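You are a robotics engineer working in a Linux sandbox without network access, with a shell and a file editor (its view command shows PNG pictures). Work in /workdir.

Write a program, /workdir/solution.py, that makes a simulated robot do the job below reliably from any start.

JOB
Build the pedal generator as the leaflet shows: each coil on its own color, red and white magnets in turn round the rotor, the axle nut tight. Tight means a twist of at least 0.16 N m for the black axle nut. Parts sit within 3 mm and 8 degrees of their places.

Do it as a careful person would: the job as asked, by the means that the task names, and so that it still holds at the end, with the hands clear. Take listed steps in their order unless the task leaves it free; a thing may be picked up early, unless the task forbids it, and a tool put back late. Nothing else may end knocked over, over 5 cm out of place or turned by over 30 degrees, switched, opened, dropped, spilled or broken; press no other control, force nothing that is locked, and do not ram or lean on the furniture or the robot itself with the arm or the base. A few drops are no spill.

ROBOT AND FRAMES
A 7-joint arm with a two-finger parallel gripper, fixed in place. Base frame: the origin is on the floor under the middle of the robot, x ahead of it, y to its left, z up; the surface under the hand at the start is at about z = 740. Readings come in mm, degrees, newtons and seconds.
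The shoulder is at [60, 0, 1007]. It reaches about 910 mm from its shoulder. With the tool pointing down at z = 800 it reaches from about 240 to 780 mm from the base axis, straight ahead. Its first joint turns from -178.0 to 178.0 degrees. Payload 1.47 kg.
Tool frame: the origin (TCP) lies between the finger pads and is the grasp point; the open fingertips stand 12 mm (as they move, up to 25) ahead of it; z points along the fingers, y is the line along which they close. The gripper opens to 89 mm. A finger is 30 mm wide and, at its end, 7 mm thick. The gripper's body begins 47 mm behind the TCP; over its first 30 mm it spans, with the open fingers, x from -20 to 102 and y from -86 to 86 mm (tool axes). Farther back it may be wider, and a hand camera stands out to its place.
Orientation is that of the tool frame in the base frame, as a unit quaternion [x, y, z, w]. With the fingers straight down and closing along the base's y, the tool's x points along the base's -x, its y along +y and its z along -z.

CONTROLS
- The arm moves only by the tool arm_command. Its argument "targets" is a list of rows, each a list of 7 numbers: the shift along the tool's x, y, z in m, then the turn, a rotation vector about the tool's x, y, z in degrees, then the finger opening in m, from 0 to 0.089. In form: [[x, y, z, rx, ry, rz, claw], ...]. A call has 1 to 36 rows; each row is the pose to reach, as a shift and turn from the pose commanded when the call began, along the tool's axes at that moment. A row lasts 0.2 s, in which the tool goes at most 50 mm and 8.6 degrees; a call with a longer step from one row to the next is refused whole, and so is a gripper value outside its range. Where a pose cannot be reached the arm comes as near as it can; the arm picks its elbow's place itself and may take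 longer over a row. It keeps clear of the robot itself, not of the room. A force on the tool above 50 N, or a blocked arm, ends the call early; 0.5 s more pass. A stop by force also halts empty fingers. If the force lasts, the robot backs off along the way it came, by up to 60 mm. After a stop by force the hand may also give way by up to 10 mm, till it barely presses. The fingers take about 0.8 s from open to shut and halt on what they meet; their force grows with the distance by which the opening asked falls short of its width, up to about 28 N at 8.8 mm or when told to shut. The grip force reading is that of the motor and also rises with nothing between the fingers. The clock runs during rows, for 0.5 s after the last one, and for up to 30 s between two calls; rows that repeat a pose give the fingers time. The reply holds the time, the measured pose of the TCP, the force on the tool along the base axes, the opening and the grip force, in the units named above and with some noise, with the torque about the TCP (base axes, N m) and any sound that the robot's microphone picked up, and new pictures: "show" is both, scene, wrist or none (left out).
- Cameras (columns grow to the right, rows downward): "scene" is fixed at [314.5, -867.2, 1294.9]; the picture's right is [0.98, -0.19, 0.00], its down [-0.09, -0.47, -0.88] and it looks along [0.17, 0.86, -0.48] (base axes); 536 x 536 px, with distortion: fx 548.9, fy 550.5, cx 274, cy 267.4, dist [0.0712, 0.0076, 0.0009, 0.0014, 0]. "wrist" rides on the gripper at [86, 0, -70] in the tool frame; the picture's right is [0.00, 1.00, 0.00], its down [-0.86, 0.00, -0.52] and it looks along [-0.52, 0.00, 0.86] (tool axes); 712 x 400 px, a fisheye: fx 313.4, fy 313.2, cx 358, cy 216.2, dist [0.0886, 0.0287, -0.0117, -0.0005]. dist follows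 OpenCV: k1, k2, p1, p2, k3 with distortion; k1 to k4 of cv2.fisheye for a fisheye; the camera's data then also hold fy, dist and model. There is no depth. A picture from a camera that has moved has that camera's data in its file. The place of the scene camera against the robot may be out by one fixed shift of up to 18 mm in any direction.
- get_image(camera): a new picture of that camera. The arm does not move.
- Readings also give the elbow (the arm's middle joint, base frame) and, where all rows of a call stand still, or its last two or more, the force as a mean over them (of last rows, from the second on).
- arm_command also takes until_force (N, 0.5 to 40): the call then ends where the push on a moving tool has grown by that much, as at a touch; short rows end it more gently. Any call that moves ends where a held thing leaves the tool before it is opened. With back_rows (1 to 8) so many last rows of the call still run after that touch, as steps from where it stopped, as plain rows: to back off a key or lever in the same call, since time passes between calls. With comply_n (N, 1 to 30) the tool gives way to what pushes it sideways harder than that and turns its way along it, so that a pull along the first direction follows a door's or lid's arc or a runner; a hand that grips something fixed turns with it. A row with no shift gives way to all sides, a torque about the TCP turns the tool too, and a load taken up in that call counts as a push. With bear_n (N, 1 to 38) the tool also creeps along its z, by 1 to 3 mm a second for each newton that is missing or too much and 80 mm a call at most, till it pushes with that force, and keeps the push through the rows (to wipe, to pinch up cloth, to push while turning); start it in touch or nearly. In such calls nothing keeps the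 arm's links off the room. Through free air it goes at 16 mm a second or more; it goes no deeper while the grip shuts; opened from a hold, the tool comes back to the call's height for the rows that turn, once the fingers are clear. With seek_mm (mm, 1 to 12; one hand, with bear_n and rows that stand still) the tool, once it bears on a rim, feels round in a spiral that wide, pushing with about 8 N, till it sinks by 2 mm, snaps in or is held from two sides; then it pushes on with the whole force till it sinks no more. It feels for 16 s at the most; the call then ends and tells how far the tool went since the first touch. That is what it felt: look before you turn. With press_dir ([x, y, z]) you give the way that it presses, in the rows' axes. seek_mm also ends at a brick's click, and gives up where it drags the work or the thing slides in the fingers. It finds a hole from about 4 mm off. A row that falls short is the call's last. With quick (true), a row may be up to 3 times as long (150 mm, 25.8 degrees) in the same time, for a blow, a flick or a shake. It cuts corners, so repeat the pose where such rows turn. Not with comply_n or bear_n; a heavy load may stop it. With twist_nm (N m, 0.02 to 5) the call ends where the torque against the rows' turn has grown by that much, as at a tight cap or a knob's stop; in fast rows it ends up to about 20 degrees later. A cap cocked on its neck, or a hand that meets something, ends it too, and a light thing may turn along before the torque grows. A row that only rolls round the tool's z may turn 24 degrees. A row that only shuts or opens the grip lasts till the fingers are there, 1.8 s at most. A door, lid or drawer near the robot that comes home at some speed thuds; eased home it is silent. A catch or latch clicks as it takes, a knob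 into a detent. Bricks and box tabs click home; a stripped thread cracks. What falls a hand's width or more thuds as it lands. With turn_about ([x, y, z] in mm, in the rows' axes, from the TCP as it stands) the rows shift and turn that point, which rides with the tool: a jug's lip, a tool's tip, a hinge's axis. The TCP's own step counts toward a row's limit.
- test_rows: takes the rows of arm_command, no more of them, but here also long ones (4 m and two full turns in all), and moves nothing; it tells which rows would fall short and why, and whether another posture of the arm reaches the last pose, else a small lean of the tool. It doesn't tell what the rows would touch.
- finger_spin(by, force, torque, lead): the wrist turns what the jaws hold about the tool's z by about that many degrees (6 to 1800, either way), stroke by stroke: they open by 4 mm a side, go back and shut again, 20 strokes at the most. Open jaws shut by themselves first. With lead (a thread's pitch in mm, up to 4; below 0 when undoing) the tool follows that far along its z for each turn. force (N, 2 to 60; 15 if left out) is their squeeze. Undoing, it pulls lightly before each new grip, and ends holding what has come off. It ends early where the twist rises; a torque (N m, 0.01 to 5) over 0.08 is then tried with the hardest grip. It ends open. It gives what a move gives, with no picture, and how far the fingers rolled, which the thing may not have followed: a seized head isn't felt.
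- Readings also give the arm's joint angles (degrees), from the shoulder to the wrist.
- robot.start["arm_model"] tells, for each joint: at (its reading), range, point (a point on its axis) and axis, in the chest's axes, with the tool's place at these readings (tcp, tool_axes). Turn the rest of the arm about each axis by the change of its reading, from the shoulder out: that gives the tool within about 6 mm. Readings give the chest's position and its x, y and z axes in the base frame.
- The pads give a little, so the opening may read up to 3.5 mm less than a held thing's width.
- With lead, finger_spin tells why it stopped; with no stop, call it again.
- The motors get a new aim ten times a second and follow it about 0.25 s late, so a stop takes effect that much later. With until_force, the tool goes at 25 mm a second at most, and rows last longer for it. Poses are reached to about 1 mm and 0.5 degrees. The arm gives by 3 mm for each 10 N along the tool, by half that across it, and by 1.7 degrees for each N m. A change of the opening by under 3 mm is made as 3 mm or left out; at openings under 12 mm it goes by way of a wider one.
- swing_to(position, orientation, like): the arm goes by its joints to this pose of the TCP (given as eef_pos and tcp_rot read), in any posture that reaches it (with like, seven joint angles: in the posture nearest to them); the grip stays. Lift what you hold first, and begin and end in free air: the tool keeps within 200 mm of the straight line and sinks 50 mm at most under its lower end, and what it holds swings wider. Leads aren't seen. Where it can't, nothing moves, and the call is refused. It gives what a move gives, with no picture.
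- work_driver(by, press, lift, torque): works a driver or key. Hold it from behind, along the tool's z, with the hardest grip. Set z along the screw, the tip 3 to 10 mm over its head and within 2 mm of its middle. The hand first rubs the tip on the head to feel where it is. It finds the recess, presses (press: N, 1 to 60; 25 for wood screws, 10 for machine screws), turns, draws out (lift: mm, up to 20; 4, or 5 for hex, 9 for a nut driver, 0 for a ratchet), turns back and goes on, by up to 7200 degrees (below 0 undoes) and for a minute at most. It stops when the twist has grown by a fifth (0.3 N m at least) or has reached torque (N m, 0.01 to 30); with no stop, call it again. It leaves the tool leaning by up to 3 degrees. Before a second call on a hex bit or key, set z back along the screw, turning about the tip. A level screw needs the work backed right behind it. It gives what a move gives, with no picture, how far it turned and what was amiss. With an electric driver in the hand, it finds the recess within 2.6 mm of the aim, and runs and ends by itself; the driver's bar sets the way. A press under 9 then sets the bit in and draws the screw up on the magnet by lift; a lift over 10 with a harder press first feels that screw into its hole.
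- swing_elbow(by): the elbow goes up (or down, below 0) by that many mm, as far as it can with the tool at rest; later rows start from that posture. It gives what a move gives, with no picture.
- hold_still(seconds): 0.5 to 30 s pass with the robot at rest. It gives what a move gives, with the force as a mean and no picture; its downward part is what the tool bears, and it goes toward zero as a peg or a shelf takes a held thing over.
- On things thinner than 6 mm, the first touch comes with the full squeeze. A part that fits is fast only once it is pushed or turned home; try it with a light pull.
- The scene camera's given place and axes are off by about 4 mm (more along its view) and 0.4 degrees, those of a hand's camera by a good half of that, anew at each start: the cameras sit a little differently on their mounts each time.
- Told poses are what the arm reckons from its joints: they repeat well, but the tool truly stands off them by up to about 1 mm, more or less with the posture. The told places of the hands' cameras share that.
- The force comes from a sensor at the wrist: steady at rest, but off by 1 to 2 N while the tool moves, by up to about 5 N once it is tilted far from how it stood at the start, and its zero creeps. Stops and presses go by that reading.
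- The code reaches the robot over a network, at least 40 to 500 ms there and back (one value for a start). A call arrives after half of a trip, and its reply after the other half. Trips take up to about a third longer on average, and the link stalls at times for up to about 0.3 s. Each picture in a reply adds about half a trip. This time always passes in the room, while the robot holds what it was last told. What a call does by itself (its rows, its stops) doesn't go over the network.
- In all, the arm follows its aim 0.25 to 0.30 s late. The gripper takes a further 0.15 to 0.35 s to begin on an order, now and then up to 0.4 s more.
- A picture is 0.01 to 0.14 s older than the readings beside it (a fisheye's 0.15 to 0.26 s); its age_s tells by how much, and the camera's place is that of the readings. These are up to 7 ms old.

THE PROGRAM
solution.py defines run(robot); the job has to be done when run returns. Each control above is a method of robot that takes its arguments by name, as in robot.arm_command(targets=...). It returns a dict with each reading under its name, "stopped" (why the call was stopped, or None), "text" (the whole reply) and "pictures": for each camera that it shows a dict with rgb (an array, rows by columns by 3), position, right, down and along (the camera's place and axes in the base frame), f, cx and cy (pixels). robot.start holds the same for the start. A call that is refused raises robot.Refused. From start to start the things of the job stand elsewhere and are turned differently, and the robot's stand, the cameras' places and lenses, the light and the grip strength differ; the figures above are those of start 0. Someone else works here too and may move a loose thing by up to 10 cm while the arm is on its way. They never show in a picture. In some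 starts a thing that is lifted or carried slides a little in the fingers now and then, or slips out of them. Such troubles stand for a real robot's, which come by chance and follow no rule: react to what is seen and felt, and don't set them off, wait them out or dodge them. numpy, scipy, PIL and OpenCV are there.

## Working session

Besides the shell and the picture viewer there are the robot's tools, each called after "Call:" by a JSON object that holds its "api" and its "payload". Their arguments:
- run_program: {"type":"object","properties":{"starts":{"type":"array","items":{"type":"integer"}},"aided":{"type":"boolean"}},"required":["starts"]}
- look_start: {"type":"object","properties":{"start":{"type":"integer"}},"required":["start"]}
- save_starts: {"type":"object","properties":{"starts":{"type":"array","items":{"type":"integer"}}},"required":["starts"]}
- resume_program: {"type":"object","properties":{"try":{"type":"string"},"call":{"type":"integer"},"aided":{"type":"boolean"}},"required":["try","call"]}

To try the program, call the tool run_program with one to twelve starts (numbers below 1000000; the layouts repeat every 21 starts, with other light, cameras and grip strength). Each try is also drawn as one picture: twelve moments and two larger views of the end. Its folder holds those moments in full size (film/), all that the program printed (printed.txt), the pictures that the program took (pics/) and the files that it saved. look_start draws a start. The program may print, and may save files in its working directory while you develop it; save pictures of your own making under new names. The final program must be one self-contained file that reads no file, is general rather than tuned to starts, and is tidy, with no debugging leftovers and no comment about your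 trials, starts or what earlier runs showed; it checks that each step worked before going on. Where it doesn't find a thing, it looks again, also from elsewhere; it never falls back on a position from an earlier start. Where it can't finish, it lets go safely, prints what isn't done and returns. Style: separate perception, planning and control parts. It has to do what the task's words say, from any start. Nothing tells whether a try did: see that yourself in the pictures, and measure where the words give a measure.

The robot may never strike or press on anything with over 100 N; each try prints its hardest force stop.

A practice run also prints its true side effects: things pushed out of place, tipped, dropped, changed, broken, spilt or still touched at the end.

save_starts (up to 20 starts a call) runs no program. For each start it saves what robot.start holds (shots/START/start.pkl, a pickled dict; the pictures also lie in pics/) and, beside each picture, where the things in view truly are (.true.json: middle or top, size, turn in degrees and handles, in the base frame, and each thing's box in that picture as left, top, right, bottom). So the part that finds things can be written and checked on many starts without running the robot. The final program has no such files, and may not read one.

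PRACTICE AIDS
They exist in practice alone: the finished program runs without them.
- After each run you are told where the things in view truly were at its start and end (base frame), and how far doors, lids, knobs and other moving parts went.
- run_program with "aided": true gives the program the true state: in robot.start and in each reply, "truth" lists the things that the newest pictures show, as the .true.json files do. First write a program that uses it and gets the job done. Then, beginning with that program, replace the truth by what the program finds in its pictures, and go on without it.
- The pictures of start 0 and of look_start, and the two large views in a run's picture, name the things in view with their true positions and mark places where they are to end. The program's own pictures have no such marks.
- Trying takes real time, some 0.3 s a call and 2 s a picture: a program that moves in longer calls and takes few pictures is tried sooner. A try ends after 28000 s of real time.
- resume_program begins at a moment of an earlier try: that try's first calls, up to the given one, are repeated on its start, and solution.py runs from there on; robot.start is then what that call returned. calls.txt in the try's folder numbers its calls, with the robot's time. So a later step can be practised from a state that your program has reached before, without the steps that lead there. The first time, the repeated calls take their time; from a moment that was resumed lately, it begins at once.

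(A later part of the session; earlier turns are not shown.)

Call:
{"api": "resume_program", "payload": {"try": "017_start31", "call": 240}}

```text
start 31: the program ran to its end; ended at 727 s after 15 calls; force stops 0; side effects: none; picture: runs/018_start31/film.png
truly, at the start (base frame, mm): stator plate middle [542.0, -73.0, 794.0], turned -88.0 degrees; yellow coil middle [555.0, 185.0, 758.0], turned -90.0 degrees; green coil middle [656.0, 142.0, 758.0], turned 2.0 degrees; blue coil middle [630.0, 273.0, 758.0], turned 43.0 degrees; yellow coil middle [371.0, 129.0, 750.0], turned -163.0 degrees; green coil middle [426.0, 140.0, 750.0], turned -7.0 degrees; blue coil middle [501.0, 260.0, 758.0], turned -90.0 degrees; brass axle sleeve middle [452.0, 50.0, 751.0], turned -86.0 degrees; magnet rotor middle [741.0, 273.0, 772.0], turned -96.0 degrees; north magnet middle [566.0, -225.0, 756.0], turned -143.0 degrees; south magnet middle [627.0, -212.0, 756.0], turned -158.0 degrees; north magnet middle [706.0, -268.0, 756.0], turned 169.0 degrees; south magnet middle [493.0, -204.0, 753.0], turned -47.0 degrees; north magnet middle [508.0, -357.0, 756.0], turned 80.0 degrees; south magnet middle [364.0, -237.0, 748.0], turned -22.0 degrees; north magnet middle [351.0, -358.0, 748.0], turned -126.0 degrees
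truly, at the end (base frame, mm): stator plate middle [542.0, -73.0, 794.0], turned -88.0 degrees; yellow coil middle [544.0, -119.0, 763.0], turned -127.0 degrees; blue coil middle [503.0, -98.0, 763.0], turned 179.0 degrees; magnet rotor middle [543.0, -73.0, 800.0], turned -109.0 degrees; south magnet middle [502.0, -93.0, 786.0], turned -154.0 degrees; north magnet middle [586.0, -89.0, 786.0], turned 162.0 degrees; north magnet middle [527.0, -117.0, 786.0], turned -108.0 degrees; steel keeper disc middle [543.0, -73.0, 802.0], turned -109.0 degrees; teal drive pulley middle [543.0, -73.0, 817.0], turned -169.0 degrees; thrust bearing middle [542.0, -73.0, 830.0], turned 138.0 degrees; black axle nut middle [542.0, -73.0, 843.0], turned 66.0 degrees; coil kit board middle [595.0, 185.0, 744.0], turned -90.0 degrees; magnet kit board middle [611.0, -330.0, 744.0], turned -86.0 degrees; pedal generator leaflet middle [865.0, -65.0, 873.0], turned -90.0 degrees
.2, 871.3]
tcp_rot: [-0.058, 0.998, 0.002, 0.0]
wrist_force: [1.5, -1.3, -2.1]
ft_torque: [0.27, 0.06, -0.02]
gripper_width: 29.6
gripper_force: 27.7
joint angles: [-1.5, 10.3, -7.4, 121.1, 2.0, 48.8, 163.3]
elbow: [162.8, -10.1, 1285.8]
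joints allow a turn about th
252 569 == 21
253 632 spin [542.1 -73.1 869.2] [ 0.7 -0.7 -0.6] [0.1  0.1  0.01] 151.7 44.5 None
      time_s: 631.8
eef_pos: [542.1, -73.1, 869.2]
tcp_rot: [-0.145, 0.989, 0.002, -0.003]
wrist_force: [0.7, -0.7, -0.6]
mean force: [0.71, -0.63, -0.51]
ft_torque: [0.1, 0.1, 0.01]
gripper_width: 44.5
gripper_force: 0.0
joint angles: [6.3, 11.0, -15.5, 120.9, 4.0, 48.9, 151.7]
elbow: [166.0, -1.8, 1285.
time_s: 631.8
eef_pos: [542.1, -73.1, 869.2]
tcp_rot: [-0.145, 0.989, 0.002, -0.003]
wrist_force: [0.7, -0.7, -0.6]
mean force: [0.71, -0.63, -0.51]
ft_torque: [0.1, 0.1, 0.01]
gripper_width: 44.5
gripper_force: 0.0
joint angles: [6.3, 11.0, -15.5, 120.9, 4.0, 48.9, 151.7]
elbow: [166.0, -1.8, 1285.
253 632 == s0
254 693 spin [542.2 -73.4 866.3] [ 0.5 -0.9 -0.6] [0.13 0.07 0.01] 149.7 44.5 None
      time_s: 693.3
eef_pos: [542.2, -73.4, 866.3]
tcp_rot: [-0.149, 0.989, 0.007, 0.004]
wrist_force: [0.5, -0.9, -0.6]
mean force: [0.56, -0.9, -0.61]
ft_torque: [0.13, 0.07, 0.01]
gripper_width: 44.5
gripper_force: 0.1
joint angles: [8.4, 11.0, -18.0, 121.6, 5.8, 47.8, 149.7]
elbow: [166.1, -0.9, 1285.
time_s: 693.3
eef_pos: [542.2, -73.4, 866.3]
tcp_rot: [-0.149, 0.989, 0.007, 0.004]
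wrist_force: [0.5, -0.9, -0.6]
mean force: [0.56, -0.9, -0.61]
ft_torque: [0.13, 0.07, 0.01]
gripper_width: 44.5
gripper_force: 0.1
joint angles: [8.4, 11.0, -18.0, 121.6, 5.8, 47.8, 149.7]
elbow: [166.1, -0.9, 1285.
254 693 == s1
STOP: the twist at the wrist rose to the torque asked for
255 727 spin [542.5 -73.5 866.2] [ 0.5 -0.9 -0.8] [0.12 0.08 0.03] -1.7 44.5 the twist at the wrist rose to the torque asked for
      time_s: 727.1
eef_pos: [542.5, -73.5, 866.2]
tcp_rot: [0.997, -0.075, -0.003, -0.006]
wrist_force: [0.5, -0.9, -0.8]
mean force: [0.59, -0.76, -0.84]
ft_torque: [0.12, 0.08, 0.03]
gripper_width: 44.5
gripper_force: 0.1
joint angles: [-5.1, 11.0, -4.0, 121.0, 2.0, 48.5, -1.7]
elbow: [165.9, -13.1, 12
time_s: 727.1
eef_pos: [542.5, -73.5, 866.2]
tcp_rot: [0.997, -0.075, -0.003, -0.006]
wrist_force: [0.5, -0.9, -0.8]
mean force: [0.59, -0.76, -0.84]
ft_torque: [0.12, 0.08, 0.03]
gripper_width: 44.5
gripper_force: 0.1
joint angles: [-5.1, 11.0, -4.0, 121.0, 2.0, 48.5, -1.7]
elbow: [165.9, -13.1, 12
255 727 == s2
```

```bash
cat /workdir/runs/018*/printed.txt | cut -c1-250 | head -16
```

```text
241 552 refit nut [ 1.42  2.85 -0.  ] tilt 0>0 score 0.62 1.00
243 556   at pick [-0.11 -0.39 -0.41  0.    0.   -0.06] [-27.1  40.1   0.8  92.2  -0.7  47.7   7.6]
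244 558   grip 29.6 27.6 [ 0.3 -0.6 -0.4] [0.07 0.05 0.01] straight True
245 560   in hand [-0.49  0.81 -0.35  0.06  0.25 -0.  ] 0.35 1.00
245 560   stator [ 0.51  0.05 -0.03] 0.78 0.95 1
248 564   down False [-0.41  0.02  9.15  0.17  0.18 -0.  ] [ 0.2 -0.6 -0.6] [0.12 0.06 0.02]
248 564 == 20
248 564 on [542.3 -73.4 873.7] [ 0.2 -0.6 -0.6] [0.12 0.06 0.02] 5.7 29.6 None
      time_s: 563.8
eef_pos: [542.3, -73.4, 873.7]
tcp_rot: [0.993, -0.115, -0.004, -0.001]
wrist_force: [0.2, -0.6, -0.6]
ft_torque: [0.12, 0.06, 0.02]
gripper_width: 29.6
gripper_force: 28.0
joint angles: [-16.8, 10.3, 8.3, 120.6, -1.7, 49.6, 5.7]
```

```bash
cd /workdir/dev; wc -l *.py; cat mk.sh; cat job.py
```

```text
    81 arm.py
    41 b1.py
    38 cam.py
   142 cat.py
    60 ctl.py
    10 data.py
    22 e3.py
     9 ed.py
   135 geo.py
    42 hook.py
   260 job.py
     9 lg.py
   291 plan.py
     7 r1.py
    22 r2.py
     7 r3.py
    11 r4.py
    13 r5.py
    33 r6.py
    16 r7.py
   423 see.py
    61 shp.py
    16 t1.py
    18 t2.py
     9 t3.py
     5 t4.py
    22 t5.py
     3 t6.py
    12 v1.py
     7 v2.py
   135 vw.py
  1960 total
#!/bin/bash
cd /workdir/dev; for f in geo shp cat vw see arm plan ctl job hook $1; do cat $f.py; echo; echo; done > ../solution.py; python3 -c "exec(open('/workdir/solution.py').read())"
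# Where the camera goes to see the table: ahead of and beside the stator, its height, its bearing and the hand's lean.
SURVEY = [(-110, 70, 260, 145, -5), (-150, 240, 290, 115, 24), (90, 320, 290, 70, 22), (100, 90, 280, 25, 12),
          (-90, 0, 280, 0, 15), (60, -70, 270, -25, 28), (90, -320, 290, -70, 22), (-150, -240, 290, -115, 24),
          (-110, -70, 260, -145, -5)]
PITCH, TIGHT = 1.25, 0.16


class Builder:
    """Builds the generator step by step, and looks whether each step has worked."""

    def __init__(self, robot):
        self.scene = Scene()
        self.arm = Arm(robot, self.scene)
        self.planner = Planner(self.arm.kinematics, self.scene)
        self.shoulder = self.arm.kinematics.shoulder
        self.held = self.grip = None
        self.lead = None    # where a part that has gone was last known, and the first view since

    # Moving

    def move(self, poses, claw=None, look=False, **options):
        """Runs through the poses; tells whether the arm stopped at a touch that was asked for."""
        stopped = self.arm.follow(poses, claw, look, **options)
        miss = difference(self.arm.pose, poses[-1])
        note("  move", stopped, miss * (1, 1, 1, 57, 57, 57), self.arm.reading["joint angles"]) if not options and (stopped or np.abs(miss * (1, 1, 1, 57, 57, 57)).max() > 2.5) else 0
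        if self.held and self.arm.opening < self.grip.width - 5:
            name, self.held, self.lead = self.held.kind.name, None, (self.arm.pose[:3, 3], len(self.scene.views))
            raise Trouble(f"the {name} has slipped out of the fingers")
        if stopped and not options:
            raise Trouble("the arm has met something")
        return bool(stopped)

    def hover(self, tool, opening):
        """The pose above this one from which the hand and its load can travel."""
        load = [carry(invert(self.grip.tool), self.held.kind.shape.edges[::5, 0])] if self.held else []
        return raised(tool, opening, TRAVEL_FLOOR, UP if self.held else way_out(tool), load), load

    def travel(self, goal, claw=None):
        """Rises, goes over everything to the goal and takes a view there."""
        arm = self.arm
        top, load = self.hover(arm.aim, arm.opening)
        poses = [top] if top[2, 3] > arm.aim[2, 3] + 1 else []
        poses += self.planner.route((*poses, arm.aim)[0], goal, arm.roll_to(goal), arm.opening, load)
        self.move(poses, claw, look=True)
        return arm.view()

    # Looking

    def look_from(self, camera):
        """Takes a view with the camera as near to this pose as the arm can bring it."""
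        tool = camera @ frame(-CAMERA_SEAT)
        outward = unit((tool[:3, 3] - self.shoulder) * (1, 1, 0))
        tools = [frame(outward * step) @ tool for step in sorted(range(-300, 200, 20), key=abs)]
        for one, reached in zip(tools, self.arm.kinematics.solve(tools)[1]):
            if reached and hand_clear(one, WIDE, self.scene.fixtures):
                return self.travel(one, None if self.held else WIDE)
        return self.scene.views[-1]

    def look_at(self, spot, bearing):
        return self.look_from(shift(*spot[:2], TABLE + 290) @ turn("z", azimuth(spot - self.shoulder) + bearing) @ hand_axes(0, 15))

    def look_around(self, centre, skew=0.0):
        side = -np.sign(self.arm.reading["joint angles"][6])
        centre = shift(*centre[:2], TABLE) @ turn("z", azimuth(centre - self.shoulder) + skew)
        for ahead, beside, height, bearing, lean in SURVEY:
            self.look_from(centre @ shift(ahead, side * beside, height) @ hand_axes(side * bearing, lean))

    def sight_stator(self, spots):
        """The stator's pose from the last view, or else from a view of one of these spots."""
        for spot in (None, *spots):
            view = self.scene.views[-1] if spot is None else self.look_at(spot, 60)
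            pose = self.scene.sight_stator(view, *WORKSPACE)
            if pose is not None:
                return pose
        raise Trouble("the stator is nowhere to be seen")

    def survey(self):
        scene = self.scene
        self.arm.view()
        centre = self.sight_stator([turn("z", bearing)[:3, 0] * 500 for bearing in (-20, 20, -60, 60)])[:3, 3]
        for skew in (0, 20, -20):
            self.look_around(centre, skew)
            if scene.stator or scene.calibrate(centre):
                scene.map_table()
                scene.find_parts(scene.views[-len(SURVEY):], *WORKSPACE)
                if not scene.missing():
                    break
        if not scene.stator:
            raise Trouble("the stator is nowhere to be seen")

    def track(self, seat, view, blockers):
        """Brings the generator's pose up to date, and looks for it anew if it has been moved."""
        scene = self.scene
        if not scene.track(view, seat.base is ROTOR, blockers):
            centre = scene.stator.centre
            self.look_at(centre, -30)
            pose = levelled(self.sight_stator([centre + (*step, 0) for step in regular_polygon(3, 80)]))
            scene.displace(scene.stator, STATOR.nearest_alike(pose, scene.stator.pose))
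            scene.track(scene.views[-1], seat.base is ROTOR)
            raise Trouble("the stator isn't where it was")

    def search(self):
        """Looks for missing parts: where one was last known, and then all over the table."""
        scene = self.scene
        (spot, first), self.lead = self.lead or (None, len(scene.views)), None
        for bearing in (35, -35) if spot is not None else ():
            self.look_at(spot, bearing)
            scene.find_parts(scene.views[first:], spot - 250, spot + 250)
            if not scene.missing():
                return
        self.look_around(scene.stator.centre, wrap(7.0 * len(scene.views), 50))
        scene.find_parts(scene.views[first:], *WORKSPACE)

    def fit_in_hand(self, view):
        """Takes the held part's pose in the fingers from a view."""
        kind, tool = self.held.kind, self.arm.pose
        before = tool @ invert(self.grip.tool)
        blockers = self.scene.blockers(None, before[:3, 3])
        prior = stiffness((0.8, 1, 0.6, 0.5, 1.5, 1.5), tool[:3, :3])
        self.held.pose = refine(kind.shape, before, view, prior, (5, 4, 3, 2, 1.5, 1.2), blockers)
        note("  in hand", difference(invert(tool) @ self.held.pose, invert(self.grip.tool)) * (1, 1, 1, 57, 57, 57), "%.2f %.2f" % agreement(view, kind, self.held.pose, blockers))
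        self.grip = Grip(invert(self.held.pose) @ tool, self.grip.width)

    # Handling

    def pick(self, seat):
        scene, arm = self.scene, self.arm
        if self.lead or not scene.loose(seat.kind):
            self.search()
        part, transfer = self.planner.fetch(sorted(scene.loose(seat.kind), key=lambda one: -one.since), seat)
        for _ in range(3):
            if not transfer:
                raise Trouble(f"no {seat.kind.name} is found within reach")
            view = self.travel(self.hover(transfer.pick, transfer.gap)[0], transfer.gap + 10)
            if not scene.refit(part, view):
                scene.parts.remove(part)
                self.lead = part.centre, len(scene.views) - 1
                raise Trouble(f"the {part.kind.name} isn't where it was")
            _, transfer = self.planner.fetch([part], seat)
            if transfer and np.degrees(np.linalg.norm(difference(transfer.pick, arm.pose)[3:])) < 40:
                break
        else:
            raise Trouble(f"the views of the {part.kind.name} don't agree")
        pick, width = transfer.pick, transfer.grip.width
        self.move([self.hover(pick, transfer.gap)[0], frame(way_out(pick) * 18) @ pick], transfer.gap)
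        part.since = len(scene.views)
        if self.move([pick], until_force=8) and np.linalg.norm(difference(arm.pose, pick)[:3]) > 2.5:
            raise Trouble(f"the fingers have met something on their way to the {part.kind.name}")
        note("  at pick", difference(arm.pose, pick) * (1, 1, 1, 57, 57, 57), arm.reading["joint angles"])
        self.move([arm.aim] * 2, 0)
        note("  grip", arm.opening, arm.reading["gripper_force"], arm.reading["wrist_force"], arm.reading["ft_torque"], "straight", transfer.grip.straight)
        if abs(arm.opening - width) > 3.5:
            self.move([arm.aim] * 2, transfer.gap)
            raise Trouble(f"the fingers have not closed on the {part.kind.name} as they should")
        pose = pick @ invert(transfer.grip.tool)
        pose = part.kind.nearest_alike(part.pose, pose) if part.kind.symmetry else pose
        scene.parts.remove(part)
        self.held, self.grip = part, Grip(invert(pose) @ arm.pose, width)

    def let_go(self, slack):
        """Opens the fingers, rises clear and takes a view."""
        part, self.held, arm = self.held, None, self.arm
        part.pose, part.since = arm.pose @ invert(self.grip.tool), len(self.scene.views)
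        self.move([arm.aim] * 2, self.grip.width + slack)
        self.move([self.hover(arm.aim, arm.opening)[0]], look=True)
        return part, arm.view()

    def put_aside(self):
        """Sets the held part down on a spare spot of the table."""
        for seen in (False, True):
            tools = (self.planner.place(self.grip, *goals, self.arm.wrist_roll) for goals in self.planner.spare_goals(self.held))
            tool = next((one for one in tools if one is not None), None)
            if tool is None:
                raise Trouble(f"there is no way to set the {self.held.kind.name} down")
            if not seen:
                self.fit_in_hand(self.travel(self.hover(tool, self.grip.width)[0]))
        top = self.hover(tool, self.grip.width)[0]
        self.move(self.planner.route(self.arm.aim, top, self.arm.roll_to(top), self.grip.width) + [frame(UP * 12) @ tool])
        touched = self.move([frame(UP * height) @ tool for height in (4, 2, 0, -2, -4)], until_force=3)
        note("  set down", touched, difference(self.arm.pose, tool)[:3])
        self.scene.parts.append(self.let_go(10)[0])

    def goal(self, seat, view):
        """The pose at which the held part is to be let go, from a view of it and of its seat."""
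        self.held.pose = self.arm.pose @ invert(self.grip.tool)
        self.track(seat, view, self.held.solids)
        goal = frame(UP * seat.drop) @ self.scene.base(seat.base).pose @ seat.pose
        return replace(seat.kind, symmetry=0 if seat.kind is ROTOR else seat.kind.symmetry).nearest_alike(goal, self.held.pose)

    def lower(self, seat, goal, attempt):
        """Brings the held part down into its seat; gives how far above the goal it has stopped."""
        arm, entry = self.arm, frame(UP * (seat.entry - seat.drop)) @ goal
        depth, ways = seat.entry - seat.drop, self.planner.lead_ins(seat.kind, entry, self.grip)
        if ways:
            way = ways[attempt % len(ways)]
            self.move([entry @ way.pose(0, -4) @ self.grip.tool])
            self.move([entry @ way.pose(0, dip) @ self.grip.tool for dip in np.arange(-2, 5, 1.2)], until_force=3)
            dip = -carry(invert(entry) @ arm.pose @ invert(self.grip.tool), (*way.pivot, 0))[2]
            note("  dip %.1f" % dip, bool(arm.reading["stopped"]))
            stages = [(stage, dip) for stage in (0.33, 0.67, 1, 1.25, 1.5, 1.75, 2)] + [(2, dip + 1.5), (2.5, dip + 3.5)]
            poses = [entry @ way.pose(*stage) for stage in stages]
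        else:
            self.move([frame(UP * 3) @ entry @ self.grip.tool])
            poses = [goal] if seat.kind is not NUT else [entry]
        poses += [] if seat.drop else [frame(UP * -3) @ poses[-1] if not ways else frame(UP * -2) @ goal]
        stopped = self.move([pose @ self.grip.tool for pose in poses], until_force=15 if ways or seat.kind in (SLEEVE, ROTOR, BEARING) else 6)
        note("  down", stopped, difference(arm.pose @ invert(self.grip.tool), goal) * (1, 1, 1, 57, 57, 57), arm.reading["wrist_force"], arm.reading["ft_torque"])
        return (arm.pose @ invert(self.grip.tool))[2, 3] - goal[2, 3]

    def insert(self, seat, tool):
        view = self.travel(self.hover(tool, self.grip.width)[0])
        self.fit_in_hand(view)
        goal = self.goal(seat, view)
        for attempt in range(5):
            above = frame(UP * (seat.entry - seat.drop + 6)) @ goal @ self.grip.tool
            poses = [frame(UP * (self.arm.aim[2, 3] - above[2, 3])) @ above, above] if not attempt else [frame(UP * (above[2, 3] - self.arm.aim[2, 3])) @ self.arm.aim, above]
            look = attempt or seat.kind in (*MAGNETS, COVER, PULLEY)
            self.move(poses, look=look)
            if look:
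                view = self.arm.view()
                if attempt:
                    self.fit_in_hand(view)
                goal = self.goal(seat, view)
            if self.lower(seat, goal, attempt) < (2.5 if seat.kind is not NUT else 15):
                return
        self.put_aside()
        raise Trouble(f"the {seat.kind.name} doesn't go into its place")

    def confirm(self, seat, part, view):
        """Checks in the view that the part sits in its seat."""
        scene, base = self.scene, self.scene.base(seat.base)
        self.lead = part.centre, len(scene.views) - 1
        self.track(seat, view, part.solids)
        place = base.pose @ seat.pose
        place = replace(seat.kind, symmetry=0 if seat.kind is ROTOR else seat.kind.symmetry).nearest_alike(place, part.pose)
        pose = scene.seated(seat.kind, place, view)
        if pose is None:
            raise Trouble(f"the {seat.kind.name} isn't seen in its place")
        self.lead = None
        scene.parts.append(Part(seat.kind, frame(place[:3, 3]) @ turn("z", azimuth(pose[:, 0])), base=base))

    def fit(self, seat):
        """Fetches a part and puts it into this seat."""
        troubles = 0
        for _ in range(14):
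            try:
                if not self.held:
                    self.pick(seat)
                tool = self.planner.place(self.grip, *self.planner.seat_goals(seat), self.arm.wrist_roll) if self.grip.straight else None
                if tool is None:
                    self.put_aside()
                    continue
                self.insert(seat, tool)
                if seat.kind is NUT: return
                return self.confirm(seat, *self.let_go(4))
            except Trouble as trouble:
                print(f"Trying again: {trouble}.")
                troubles += 1
                if troubles > 2: break
        raise Trouble(f"the {seat.kind.name} could not be fitted")
```

```bash
cd /workdir/dev; cat ctl.py hook.py r1.py r7.py; tail -40 ../runs/018*/printed.txt
```

```text
class Trouble(Exception):
    """A step didn't go as planned."""


class Arm:
    """Moves the tool through poses in the base frame, and keeps the last readings."""

    def __init__(self, robot, scene):
        self.robot, self.scene, self.reading = robot, scene, robot.start
        self.kinematics = Kinematics(robot.start)
        self.claw, self.aim = WIDE, self.pose

    @property
    def pose(self):
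        return frame(self.reading["eef_pos"], Rotation.from_quat(self.reading["tcp_rot"]).as_matrix())

    @property
    def opening(self):
        return self.reading["gripper_width"]

    @property
    def wrist_roll(self):
        return self.reading["joint angles"][6]

    def roll_to(self, goal):
        """About how far the tool has to roll on its way to the goal so that the last joint stays within its range."""
        now, then = self.kinematics.solve([self.pose, goal])[0]
        return then[6] - (self.wrist_roll + wrap(now[6] - self.wrist_roll)) - wrap(then[0] - now[0])

    def follow(self, poses, claw=None, look=False, **options):
        """Runs through the poses; gives why the arm stopped early, if it did."""
        self.claw = self.claw if claw is None else float(np.clip(claw, 0, WIDE))
        steps = [self.aim]
        for pose in poses:
            steps += [pose] if within_row(steps[-1], pose) else glide(steps[-1], pose)
        steps = steps[1:] + [steps[-1]] * (2 if look else 0)
        while steps:
            batch, steps = steps[:36], steps[36:]
            rows = [difference(invert(self.aim) @ pose, np.eye(4)) for pose in batch]
            rows = [[*row[:3] / 1000, *np.degrees(row[3:]), self.claw / 1000] for row in rows]
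            self.reading = self.robot.arm_command(targets=np.array(rows).tolist(), show="wrist" if look and not steps else "none", **options)
            self.track(batch[-1], options)
            if self.reading["stopped"]:
                return self.reading["stopped"]
            if steps:
                steps = glide(self.aim, batch[-1])[:-1] + steps if not within_row(self.aim, steps[0]) else steps

    def track(self, goal, options):
        """Keeps up with the pose that the robot takes as commanded, from which the next rows count."""
        if self.reading["stopped"] and "until_force" in options:
            way = unit(goal[:3, 3] - self.aim[:3, 3])
            goal = frame(way * (way @ difference(self.pose, goal)[:3])) @ goal
        miss = difference(self.pose, goal)
        close = np.linalg.norm(miss[:3]) < 2 and np.degrees(np.linalg.norm(miss[3:])) < 0.8 and set(options) <= {"until_force"}
        self.aim = nudge(goal, 0.15 * miss) if close else self.pose

    def view(self):
        view = View(self.reading["pictures"]["wrist"], self.pose, self.opening)
        self.scene.add(view)
        return view
# ---- dev harness
import pickle, time, traceback, os
np.set_printoptions(suppress=True, precision=2, linewidth=200)
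class Spy:
    def __init__(self, robot): self.r, self.start, self.n, self.t = robot, robot.start, 0, 0
    def __getattr__(self, name):
        def call(**k):
            r = getattr(self.r, name)(**k); self.n += 1; self.t = r.get('time_s', getattr(self, 't', 0))
            if r.get('stopped') and r['stopped'][15:45] not in SEEN: SEEN.add(r['stopped'][15:45]); print('STOP:', r['stopped'])
            return r
        return call
SPY = None; SEEN = set()
def note(*a):
    if SPY is not None or os.environ.get('V'): print('%d %.0f' % (getattr(SPY, 'n', 0), getattr(SPY, 't', 0)), *[np.round(x, 2) if isinstance(x, (np.ndarray, list)) else x for x in a])
KINDS = {k.name: k for k in (STATOR, *LOOSE_KINDS)}
def snap(b):
    sc = b.scene; P = lambda p: p and (p.kind.name, p.pose.copy(), p.since, p.base and p.base.kind.name)
    return dict(n=SPY.n if SPY else 0, stator=P(sc.stator), parts=[P(p) for p in sc.parts], held=P(b.held), grip=b.grip and (b.grip.tool, b.grip.width, b.grip.cost), solids=[[(s.pose, s.half) for s in l] for l in (sc.boards, sc.fixtures)],
                edge=sc.table_edge, corr=sc.correction, nviews=len(sc.views), claw=b.arm.claw)
def restore(b, s, pics):
    sc = b.scene; P = lambda p: p and Part(KINDS[p[0]], *p[1:])
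    sc.stator, sc.parts, b.held, b.grip = P(s['stator']), [P(p) for p in s['parts']], P(s['held']), s.get('grip') and Grip(*s['grip'])
    for p in sc.parts:
        if p.base is True: p.base = 'stator' if p.kind in (*COILS.values(), SLEEVE, ROTOR) else 'rotor'
        p.base = (sc.stator if p.base == 'stator' else sc.of_kind(ROTOR)[0]) if p.base else None
    sc.boards, sc.fixtures = [[Solid(*x) for x in l] for l in s['solids']]; sc.table_edge, sc.correction, b.arm.claw = s['edge'], s['corr'], s['claw']
    sc.views = []
    for p in pics[:s['nviews']]: sc.add(View(*p))
_init = View.__init__
def _keep(self, *a): self.raw = a; _init(self, *a)
View.__init__ = _keep
def dev_run(robot, body, resume=None):
    global SPY
    SPY = Spy(robot); snaps = {}; L = None
    if resume:
        L = pickle.load(open(resume[0], 'rb')); SPY.start = dict(L['start'], **{k: v for k, v in robot.start.items() if k != 'arm_model'})
    b = Builder(SPY)
    if resume: restore(b, L['snaps'][resume[1]], L['pics']); SPY.n = L['snaps'][resume[1]]['n']; b.extra = L['extra']
    def mark(tag): snaps[tag] = snap(b); note('==', tag)
    try: body(b, mark)
    except Exception: traceback.print_exc(limit=-4)
    pickle.dump(dict(start={k: v for k, v in SPY.start.items() if k != 'pictures'}, snaps=snaps, pics=[v.raw for v in b.scene.views], extra=getattr(b, 'extra', None)), open('log.pkl', 'wb'))
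def run(robot):
    def body(b, mark):
        b.survey(); seats = b.seats(); b.extra = [(s.kind.name, s.base.name, s.pose, s.entry, s.drop) for s in seats]
        for k, seat in enumerate(seats[:11]):
            mark('%d' % k); note(seat.kind.name); b.fit(seat)
        mark('11')
    dev_run(robot, body)
def run(robot):
    def body(b, mark):
        seats = plan_seats(b.scene, b.shoulder); a = b.arm
        b.fit(seats[19]); mark('20')
        def st(tag):
            r = a.reading; note(tag, r['eef_pos'], r['wrist_force'], r['ft_torque'], r['joint angles'][6], r['gripper_width'], r['stopped']); print('     ', r['text'].split('|')[-1][:300])
        st('on')
        for k in range(2):
            a.follow([a.aim @ turn('z', 80)], bear_n=5); st('roll')
        a.follow([frame(UP * 3) @ a.aim], until_force=4); st('pull')
        a.follow([a.aim], look=True); a.view(); mark('21')
        for k in range(3):
            a.reading = a.robot.finger_spin(by=1800, force=15, torque=0.22, lead=1.25); st('spin'); print(a.reading['text'][:300]); a.aim = a.pose
            mark('s%d' % k)
            if a.reading['stopped']: break
    dev_run(robot, body, ('/workdir/runs/017_start31/log.pkl', '19'))
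mean force: [0.56, -0.9, -0.61]
ft_torque: [0.13, 0.07, 0.01]
gripper_width: 44.5
gripper_force: 0.1
joint angles: [8.4, 11.0, -18.0, 121.6, 5.8, 47.8, 149.7]
elbow: [166.1, -0.9, 1285.
time_s: 693.3
eef_pos: [542.2, -73.4, 866.3]
tcp_rot: [-0.149, 0.989, 0.007, 0.004]
wrist_force: [0.5, -0.9, -0.6]
mean force: [0.56, -0.9, -0.61]
ft_torque: [0.13, 0.07, 0.01]
gripper_width: 44.5
gripper_force: 0.1
joint angles: [8.4, 11.0, -18.0, 121.6, 5.8, 47.8, 149.7]
elbow: [166.1, -0.9, 1285.
254 693 == s1
STOP: the twist at the wrist rose to the torque asked for
255 727 spin [542.5 -73.5 866.2] [ 0.5 -0.9 -0.8] [0.12 0.08 0.03] -1.7 44.5 the twist at the wrist rose to the torque asked for
      time_s: 727.1
eef_pos: [542.5, -73.5, 866.2]
tcp_rot: [0.997, -0.075, -0.003, -0.006]
wrist_force: [0.5, -0.9, -0.8]
mean force: [0.59, -0.76, -0.84]
ft_torque: [0.12, 0.08, 0.03]
gripper_width: 44.5
gripper_force: 0.1
joint angles: [-5.1, 11.0, -4.0, 121.0, 2.0, 48.5, -1.7]
elbow: [165.9, -13.1, 12
time_s: 727.1
eef_pos: [542.5, -73.5, 866.2]
tcp_rot: [0.997, -0.075, -0.003, -0.006]
wrist_force: [0.5, -0.9, -0.8]
mean force: [0.59, -0.76, -0.84]
ft_torque: [0.12, 0.08, 0.03]
gripper_width: 44.5
gripper_force: 0.1
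joint angles: [-5.1, 11.0, -4.0, 121.0, 2.0, 48.5, -1.7]
elbow: [165.9, -13.1, 12
255 727 == s2
```

```bash
cd /workdir/dev; cat geo.py shp.py cat.py
```

```text
from dataclasses import dataclass, replace
from functools import cache, cached_property

import cv2
import numpy as np
from scipy.linalg import block_diag
from scipy.optimize import least_squares
from scipy.spatial import ConvexHull
from scipy.spatial.transform import Rotation

UP = np.array([0.0, 0.0, 1.0])


def frame(origin=(0, 0, 0), axes=None):
    """A rigid pose as a 4 x 4 matrix."""
    pose = np.eye(4)
    pose[:3, 3] = origin
    if axes is not None:
        pose[:3, :3] = axes
    return pose


def turn(axis, degrees):
    """A pure rotation about 'x', 'y', 'z' or a unit vector."""
    axis = np.eye(3)["xyz".index(axis)] if isinstance(axis, str) else np.asarray(axis)
    return frame(axes=cv2.Rodrigues(axis * np.radians(degrees))[0])


def shift(x=0.0, y=0.0, z=0.0):
    return frame((x, y, z))


def invert(pose):
    return frame(-pose[:3, :3].T @ pose[:3, 3], pose[:3, :3].T)


def carry(pose, points):
    return np.asarray(points) @ pose[:3, :3].T + pose[:3, 3]


def unit(v):
    return v / (np.linalg.norm(v, axis=-1, keepdims=True) + 1e-12)


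def nudge(pose, step):
    """The pose shifted by step[:3] and turned about its own origin by step[3:] (radians)."""
    return frame(pose[:3, 3] + step[:3], cv2.Rodrigues(np.asarray(step[3:], float))[0] @ pose[:3, :3])


def difference(pose, other):
    """The step that nudges `other` onto `pose`."""
    return np.r_[pose[:3, 3] - other[:3, 3], Rotation.from_matrix(pose[:3, :3] @ other[:3, :3].T).as_rotvec()]


def angle_between(a, b):
    return np.degrees(np.arccos(np.clip(unit(a) @ unit(b), -1, 1)))


def azimuth(v):
    return np.degrees(np.arctan2(v[1], v[0]))


def wrap(degrees, period=360):
    return (degrees + period / 2) % period - period / 2


class Solid:
    """A box, or a cylinder along its z, given by its pose and half sizes."""

    def __init__(self, pose, half, round_=False):
        self.pose, self.half, self.round = pose, np.asarray(half, float), round_

    def moved(self, pose):
        return Solid(pose @ self.pose, self.half, self.round)

    def local(self, points):
        return (points - self.pose[:3, 3]) @ self.pose[:3, :3]

    def corners(self):
        return carry(self.pose, (np.array(list(np.ndindex(2, 2, 2))) * 2 - 1) * self.half)

    def surface(self, spacing):
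        """Points spread over its faces."""
        counts = np.int32(np.ceil(2 * self.half / spacing)) + 1
        grid = np.stack(np.meshgrid(*[np.linspace(-1, 1, count) for count in counts]), -1).reshape(-1, 3)
        grid = grid[np.abs(grid).max(1) > 0.999]
        if self.round:
            grid[:, :2] = unit(grid[:, :2]) * np.abs(grid[:, :2]).max(1, keepdims=True)
        return carry(self.pose, grid * self.half)

    def distance(self, points):
        q = np.abs(self.local(points))
        if self.round:
            q = np.stack([np.hypot(q[..., 0], q[..., 1]), q[..., 2]], -1) - self.half[1:]
        else:
            q = q - self.half
        return np.linalg.norm(np.maximum(q, 0), axis=-1) + np.minimum(q.max(-1), 0)

    def hides(self, points, eye, margin):
        """Which of the points this solid, grown by the margin, hides from the eye."""
        start = self.local(points)
        way = self.local(eye) - start + 1e-9
        half = np.maximum(self.half + margin, 0.01)
        a, b = (-half - start) / way, (half - start) / way
        enter, leave = np.minimum(a, b).max(-1), np.maximum(a, b).min(-1)
        if self.round:
            square = (way[..., :2] ** 2).sum(-1)
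            middle = -(start[..., :2] * way[..., :2]).sum(-1) / square
            root = np.sqrt(np.maximum(middle ** 2 - ((start[..., :2] ** 2).sum(-1) - half[0] ** 2) / square, 0))
            enter, leave = np.maximum(enter, middle - root), np.minimum(leave, middle + root)
        return np.maximum(enter, 0) < np.minimum(leave, 1)


def box(low, high):
    low, high = np.array(low, float), np.array(high, float)
    return Solid(frame((low + high) / 2), np.abs(high - low) / 2)


def cylinder(radius, z0, z1, x=0.0, y=0.0):
    return Solid(shift(x, y, (z0 + z1) / 2), (radius, radius, abs(z1 - z0) / 2), True)


def regular_polygon(corners, radius, phase=0.0):
    angles = np.radians(phase) + np.arange(corners) * 2 * np.pi / corners
    return radius * np.stack([np.cos(angles), np.sin(angles)], 1)


def hexagon(across_flats):
    """A hexagon with corners on the x axis and flats facing along y."""
    return regular_polygon(6, across_flats / np.sqrt(3))


def rectangle(length, width, x=0.0, bearing=0.0):
    corners = np.array([[1, 1], [-1, 1], [-1, -1], [1, -1]]) * (length / 2, width / 2) + (x, 0)
    return corners @ turn("z", bearing)[:2, :2].T
class Shape:
    """A thing's solids, and its edges as samples: point, tangent and the normals of the two faces that meet there."""

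    def __init__(self, spacing=2.5):
        self.spacing, self.solids = spacing, []
        self.edges, self.smooth = np.zeros((0, 4, 3)), np.zeros(0, bool)

    def add_edges(self, *columns, smooth=False):
        edges = np.stack(np.broadcast_arrays(*columns), 1)
        self.edges, self.smooth = np.vstack([self.edges, edges]), np.r_[self.smooth, [smooth] * len(edges)]

    def circle(self, radius, z, face=UP, rim=False, at=(0, 0)):
        """A circle on a flat face, or (rim) between that face and a barrel."""
        count = int(np.clip(2 * np.pi * radius / self.spacing, 16, 72))
        out = np.c_[regular_polygon(count, 1), np.zeros(count)]
        self.add_edges(out * radius + (*at, z), np.cross(UP, out), face, out if rim else face)

    def line(self, start, end, face, other, smooth=False):
        count = max(3, int(np.linalg.norm(end - start) / self.spacing))
        along = np.linspace(0, 1, count + 2)[1:-1, None]
        self.add_edges(start + along * (end - start), unit(end - start), face, other, smooth=smooth)

    def outline(self, corners, z, face=UP, rim=False):
        corners = np.c_[corners, np.full(len(corners), z)]
        for start, end in zip(corners, np.roll(corners, -1, 0)):
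            self.line(start, end, face, unit(np.cross(end - start, UP)) if rim else face)

    def walls(self, corners, z0, z1, smooth=False):
        flat = np.c_[corners, np.zeros(len(corners))]
        sides = unit(np.cross(np.roll(flat, -1, 0) - flat, UP))
        for corner, side, other in zip(flat, sides, np.roll(sides, 1, 0)):
            self.line(corner + z0 * UP, corner + z1 * UP, side, other, smooth)

    def barrel(self, radius, z0, z1, foot=True):
        self.solids.append(cylinder(radius, z0, z1))
        self.circle(radius, z1, UP, True)
        if foot:
            self.circle(radius, z0, -UP, True)
        if z1 - z0 > 5:
            self.walls(regular_polygon(40, radius), z0, z1, smooth=True)

    def include(self, other, pose):
        """Adds another shape at this pose."""
        edges = other.edges @ pose[:3, :3].T
        edges[:, 0] += pose[:3, 3]
        self.edges, self.smooth = np.vstack([self.edges, edges]), np.r_[self.smooth, other.smooth]
        self.solids += [solid.moved(pose) for solid in other.solids]

    def facing(self, eyes):
        """Which edge samples are turned to each eye (in the shape's frame); smooth walls count where they graze."""
        sight = unit(eyes[..., None, :] - self.edges[:, 0])
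        one, other = (sight * self.edges[:, 2]).sum(-1), (sight * self.edges[:, 3]).sum(-1)
        grazed = (one * other < 0) & (np.abs(sight[..., 2]) < 0.95)
        return np.where(self.smooth, grazed, np.maximum(one, other) > 0.17)

    def visible(self, eye):
        points, tangents = self.edges[self.facing(eye), :2].transpose(1, 0, 2)
        if len(self.solids) > 1:
            seen = ~np.any([solid.hides(points, eye, -0.5) for solid in self.solids], 0)
            points, tangents = points[seen], tangents[seen]
        return points, tangents
TABLE, BOARD, PLATE = 740.0, 748.0, 753.5
POSTS = regular_polygon(6, 46.0)
POST_HEIGHT, AXLE_TOP = 18.8, 107.6
ROTOR_DISC, HUB_TOP, POCKET_RADIUS, POCKET_FLOOR, POCKET_DEPTH = 11.2, 51.4, 46.0, 3.0, 6.5


@dataclass(eq=False)
class Kind:
    """A kind of thing. Its frame is at the middle of its underside."""
    name: str
    colour: str
    count: int
    radius: float
    height: float
    shape: Shape
    width: float            # between the fingers
    bite: float             # how far below its top the fingertips go
    symmetry: int = 0       # how many turns about its axis look alike; 0 for a round thing
    reversible: bool = False
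    tilts: tuple = tuple(range(0, 91, 15))     # the tilts at which it is looked for

    @property
    def small(self):
        return self.radius < 20

    def nearest_alike(self, pose, other):
        """The pose, turned about its axis to the like-looking one that is nearest to the other pose."""
        twist = azimuth((invert(pose) @ other)[:, 0])
        return pose @ turn("z", twist - wrap(twist, 360 / self.symmetry) if self.symmetry else twist)

    def inwards(self, points):
        """Edge points drawn in a little, to where the thing's own colour shows."""
        middle = np.array([0, 0, self.height / 2 if self.small else points[:, 2].min()])
        return middle + (points - middle) * (0.75 if self.small else 0.88)


def ring_kind(name, colour, count, radius, height, hole, bite):
    shape = Shape()
    shape.barrel(radius, 0, height)
    shape.circle(hole, height, UP)
    shape.circle(hole, 0, -UP)
    tilts = tuple(range(0, 91 if height > radius else 46, 15))
    return Kind(name, colour, count, radius, height, shape, 2 * radius, bite, 0, True, tilts)


def magnet_kind(colour):
    shape, corners = Shape(), rectangle(21.6, 13.6)
    shape.outline(corners, 17, UP, True)
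    shape.outline(corners, 0, -UP, True)
    shape.walls(corners, 0, 17)
    shape.solids = [box((-11, -7, 0), (11, 7, 17))]
    return Kind(colour + " magnet", colour, 4, 11, 17, shape, 14, 7.3, 2)


def nut_kind():
    shape = Shape()
    shape.barrel(14.6, 4.4, 14.9)
    shape.circle(4.1, 14.9)
    shape.solids.append(cylinder(8, 0, 4.4))
    shape.circle(8, 0, -UP)
    return Kind("nut", "black", 1, 14.6, 14.9, shape, 29.3, 10, tilts=(0, 15, 30, 45))


def stator_kind():
    shape, top = Shape(4), PLATE - TABLE
    shape.outline(rectangle(145.4, 145.4), top)
    shape.solids = [box((-75, -75, 0), (75, 75, top)), cylinder(6, 0, AXLE_TOP)]
    for post in POSTS:
        shape.circle(19.6, top, at=post)
        shape.solids.append(cylinder(5, 0, top + POST_HEIGHT, *post))
    return Kind("stator", "plate", 1, 75, top, shape, 0, 0, 2, tilts=(0,))


def hub_shape():
    shape = Shape()
    shape.outline(hexagon(32.3), HUB_TOP, UP, True)
    shape.walls(hexagon(32.3), ROTOR_DISC, HUB_TOP)
    shape.circle(6, HUB_TOP)
    shape.solids.append(cylinder(17, 0, HUB_TOP))
    return shape


def rotor_kind():
    shape = Shape()
    shape.barrel(61.75, 0, ROTOR_DISC)
    shape.include(HUB, np.eye(4))
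    for bearing in range(0, 360, 45):
        shape.outline(rectangle(22.7, 14.7, POCKET_RADIUS, bearing), ROTOR_DISC)
    return Kind("rotor", "steel", 1, 62, HUB_TOP, shape, 32.3, 30, 2, tilts=(0, 7))


def cover_kind():
    shape = Shape()
    shape.barrel(58.3, 0, 2, foot=False)
    shape.barrel(24.4, 2, 15, foot=False)
    shape.outline(hexagon(32.8), 15)
    return Kind("cover", "steel", 1, 58.3, 15, shape, 48.8, 11, 6, tilts=(0, 7))


def pulley_kind():
    shape = Shape()
    shape.barrel(26.8, 0, 16)
    shape.outline(hexagon(32.6), 16, UP)
    shape.outline(hexagon(32.6), 0, -UP)
    return Kind("pulley", "teal", 1, 27, 16, shape, 53.6, 12, 6, True, (0, 10, 20))


HUB = hub_shape()
STATOR, ROTOR, COVER, PULLEY = stator_kind(), rotor_kind(), cover_kind(), pulley_kind()
COILS = {colour: ring_kind(colour + " coil", colour, 2, 15, 20, 5.5, 14) for colour in ("blue", "green", "yellow")}
RED_MAGNET, WHITE_MAGNET = magnet_kind("red"), magnet_kind("white")
SLEEVE = ring_kind("sleeve", "brass", 1, 11, 21.7, 6.2, 10)
BEARING = ring_kind("bearing", "steel", 1, 12.6, 9, 6.3, 7)
NUT = nut_kind()
MAGNETS = RED_MAGNET, WHITE_MAGNET
LOOSE_KINDS = ROTOR, COVER, PULLEY, *COILS.values(), RED_MAGNET, NUT, SLEEVE, WHITE_MAGNET, BEARING


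@dataclass(eq=False)
class Part:
    kind: Kind
    pose: np.ndarray
    since: int = 0          # the first view that shows it where it is now
    base: "Part" = None     # the stator or the rotor, once it is fitted to it

    @property
    def centre(self):
        return carry(self.pose, (0, 0, self.kind.height / 2))

    @property
    def tilt(self):
        return angle_between(self.pose[:3, 2], UP)

    @property
    def flat(self):
        """Whether it rests level, on a face or on its side."""
        rise = np.abs(self.pose[2, :3])
        return rise.max() > 0.9995 or (not self.kind.symmetry and rise[2] < 0.02)

    @property
    def solids(self):
        return [solid.moved(self.pose) for solid in self.kind.shape.solids]
```

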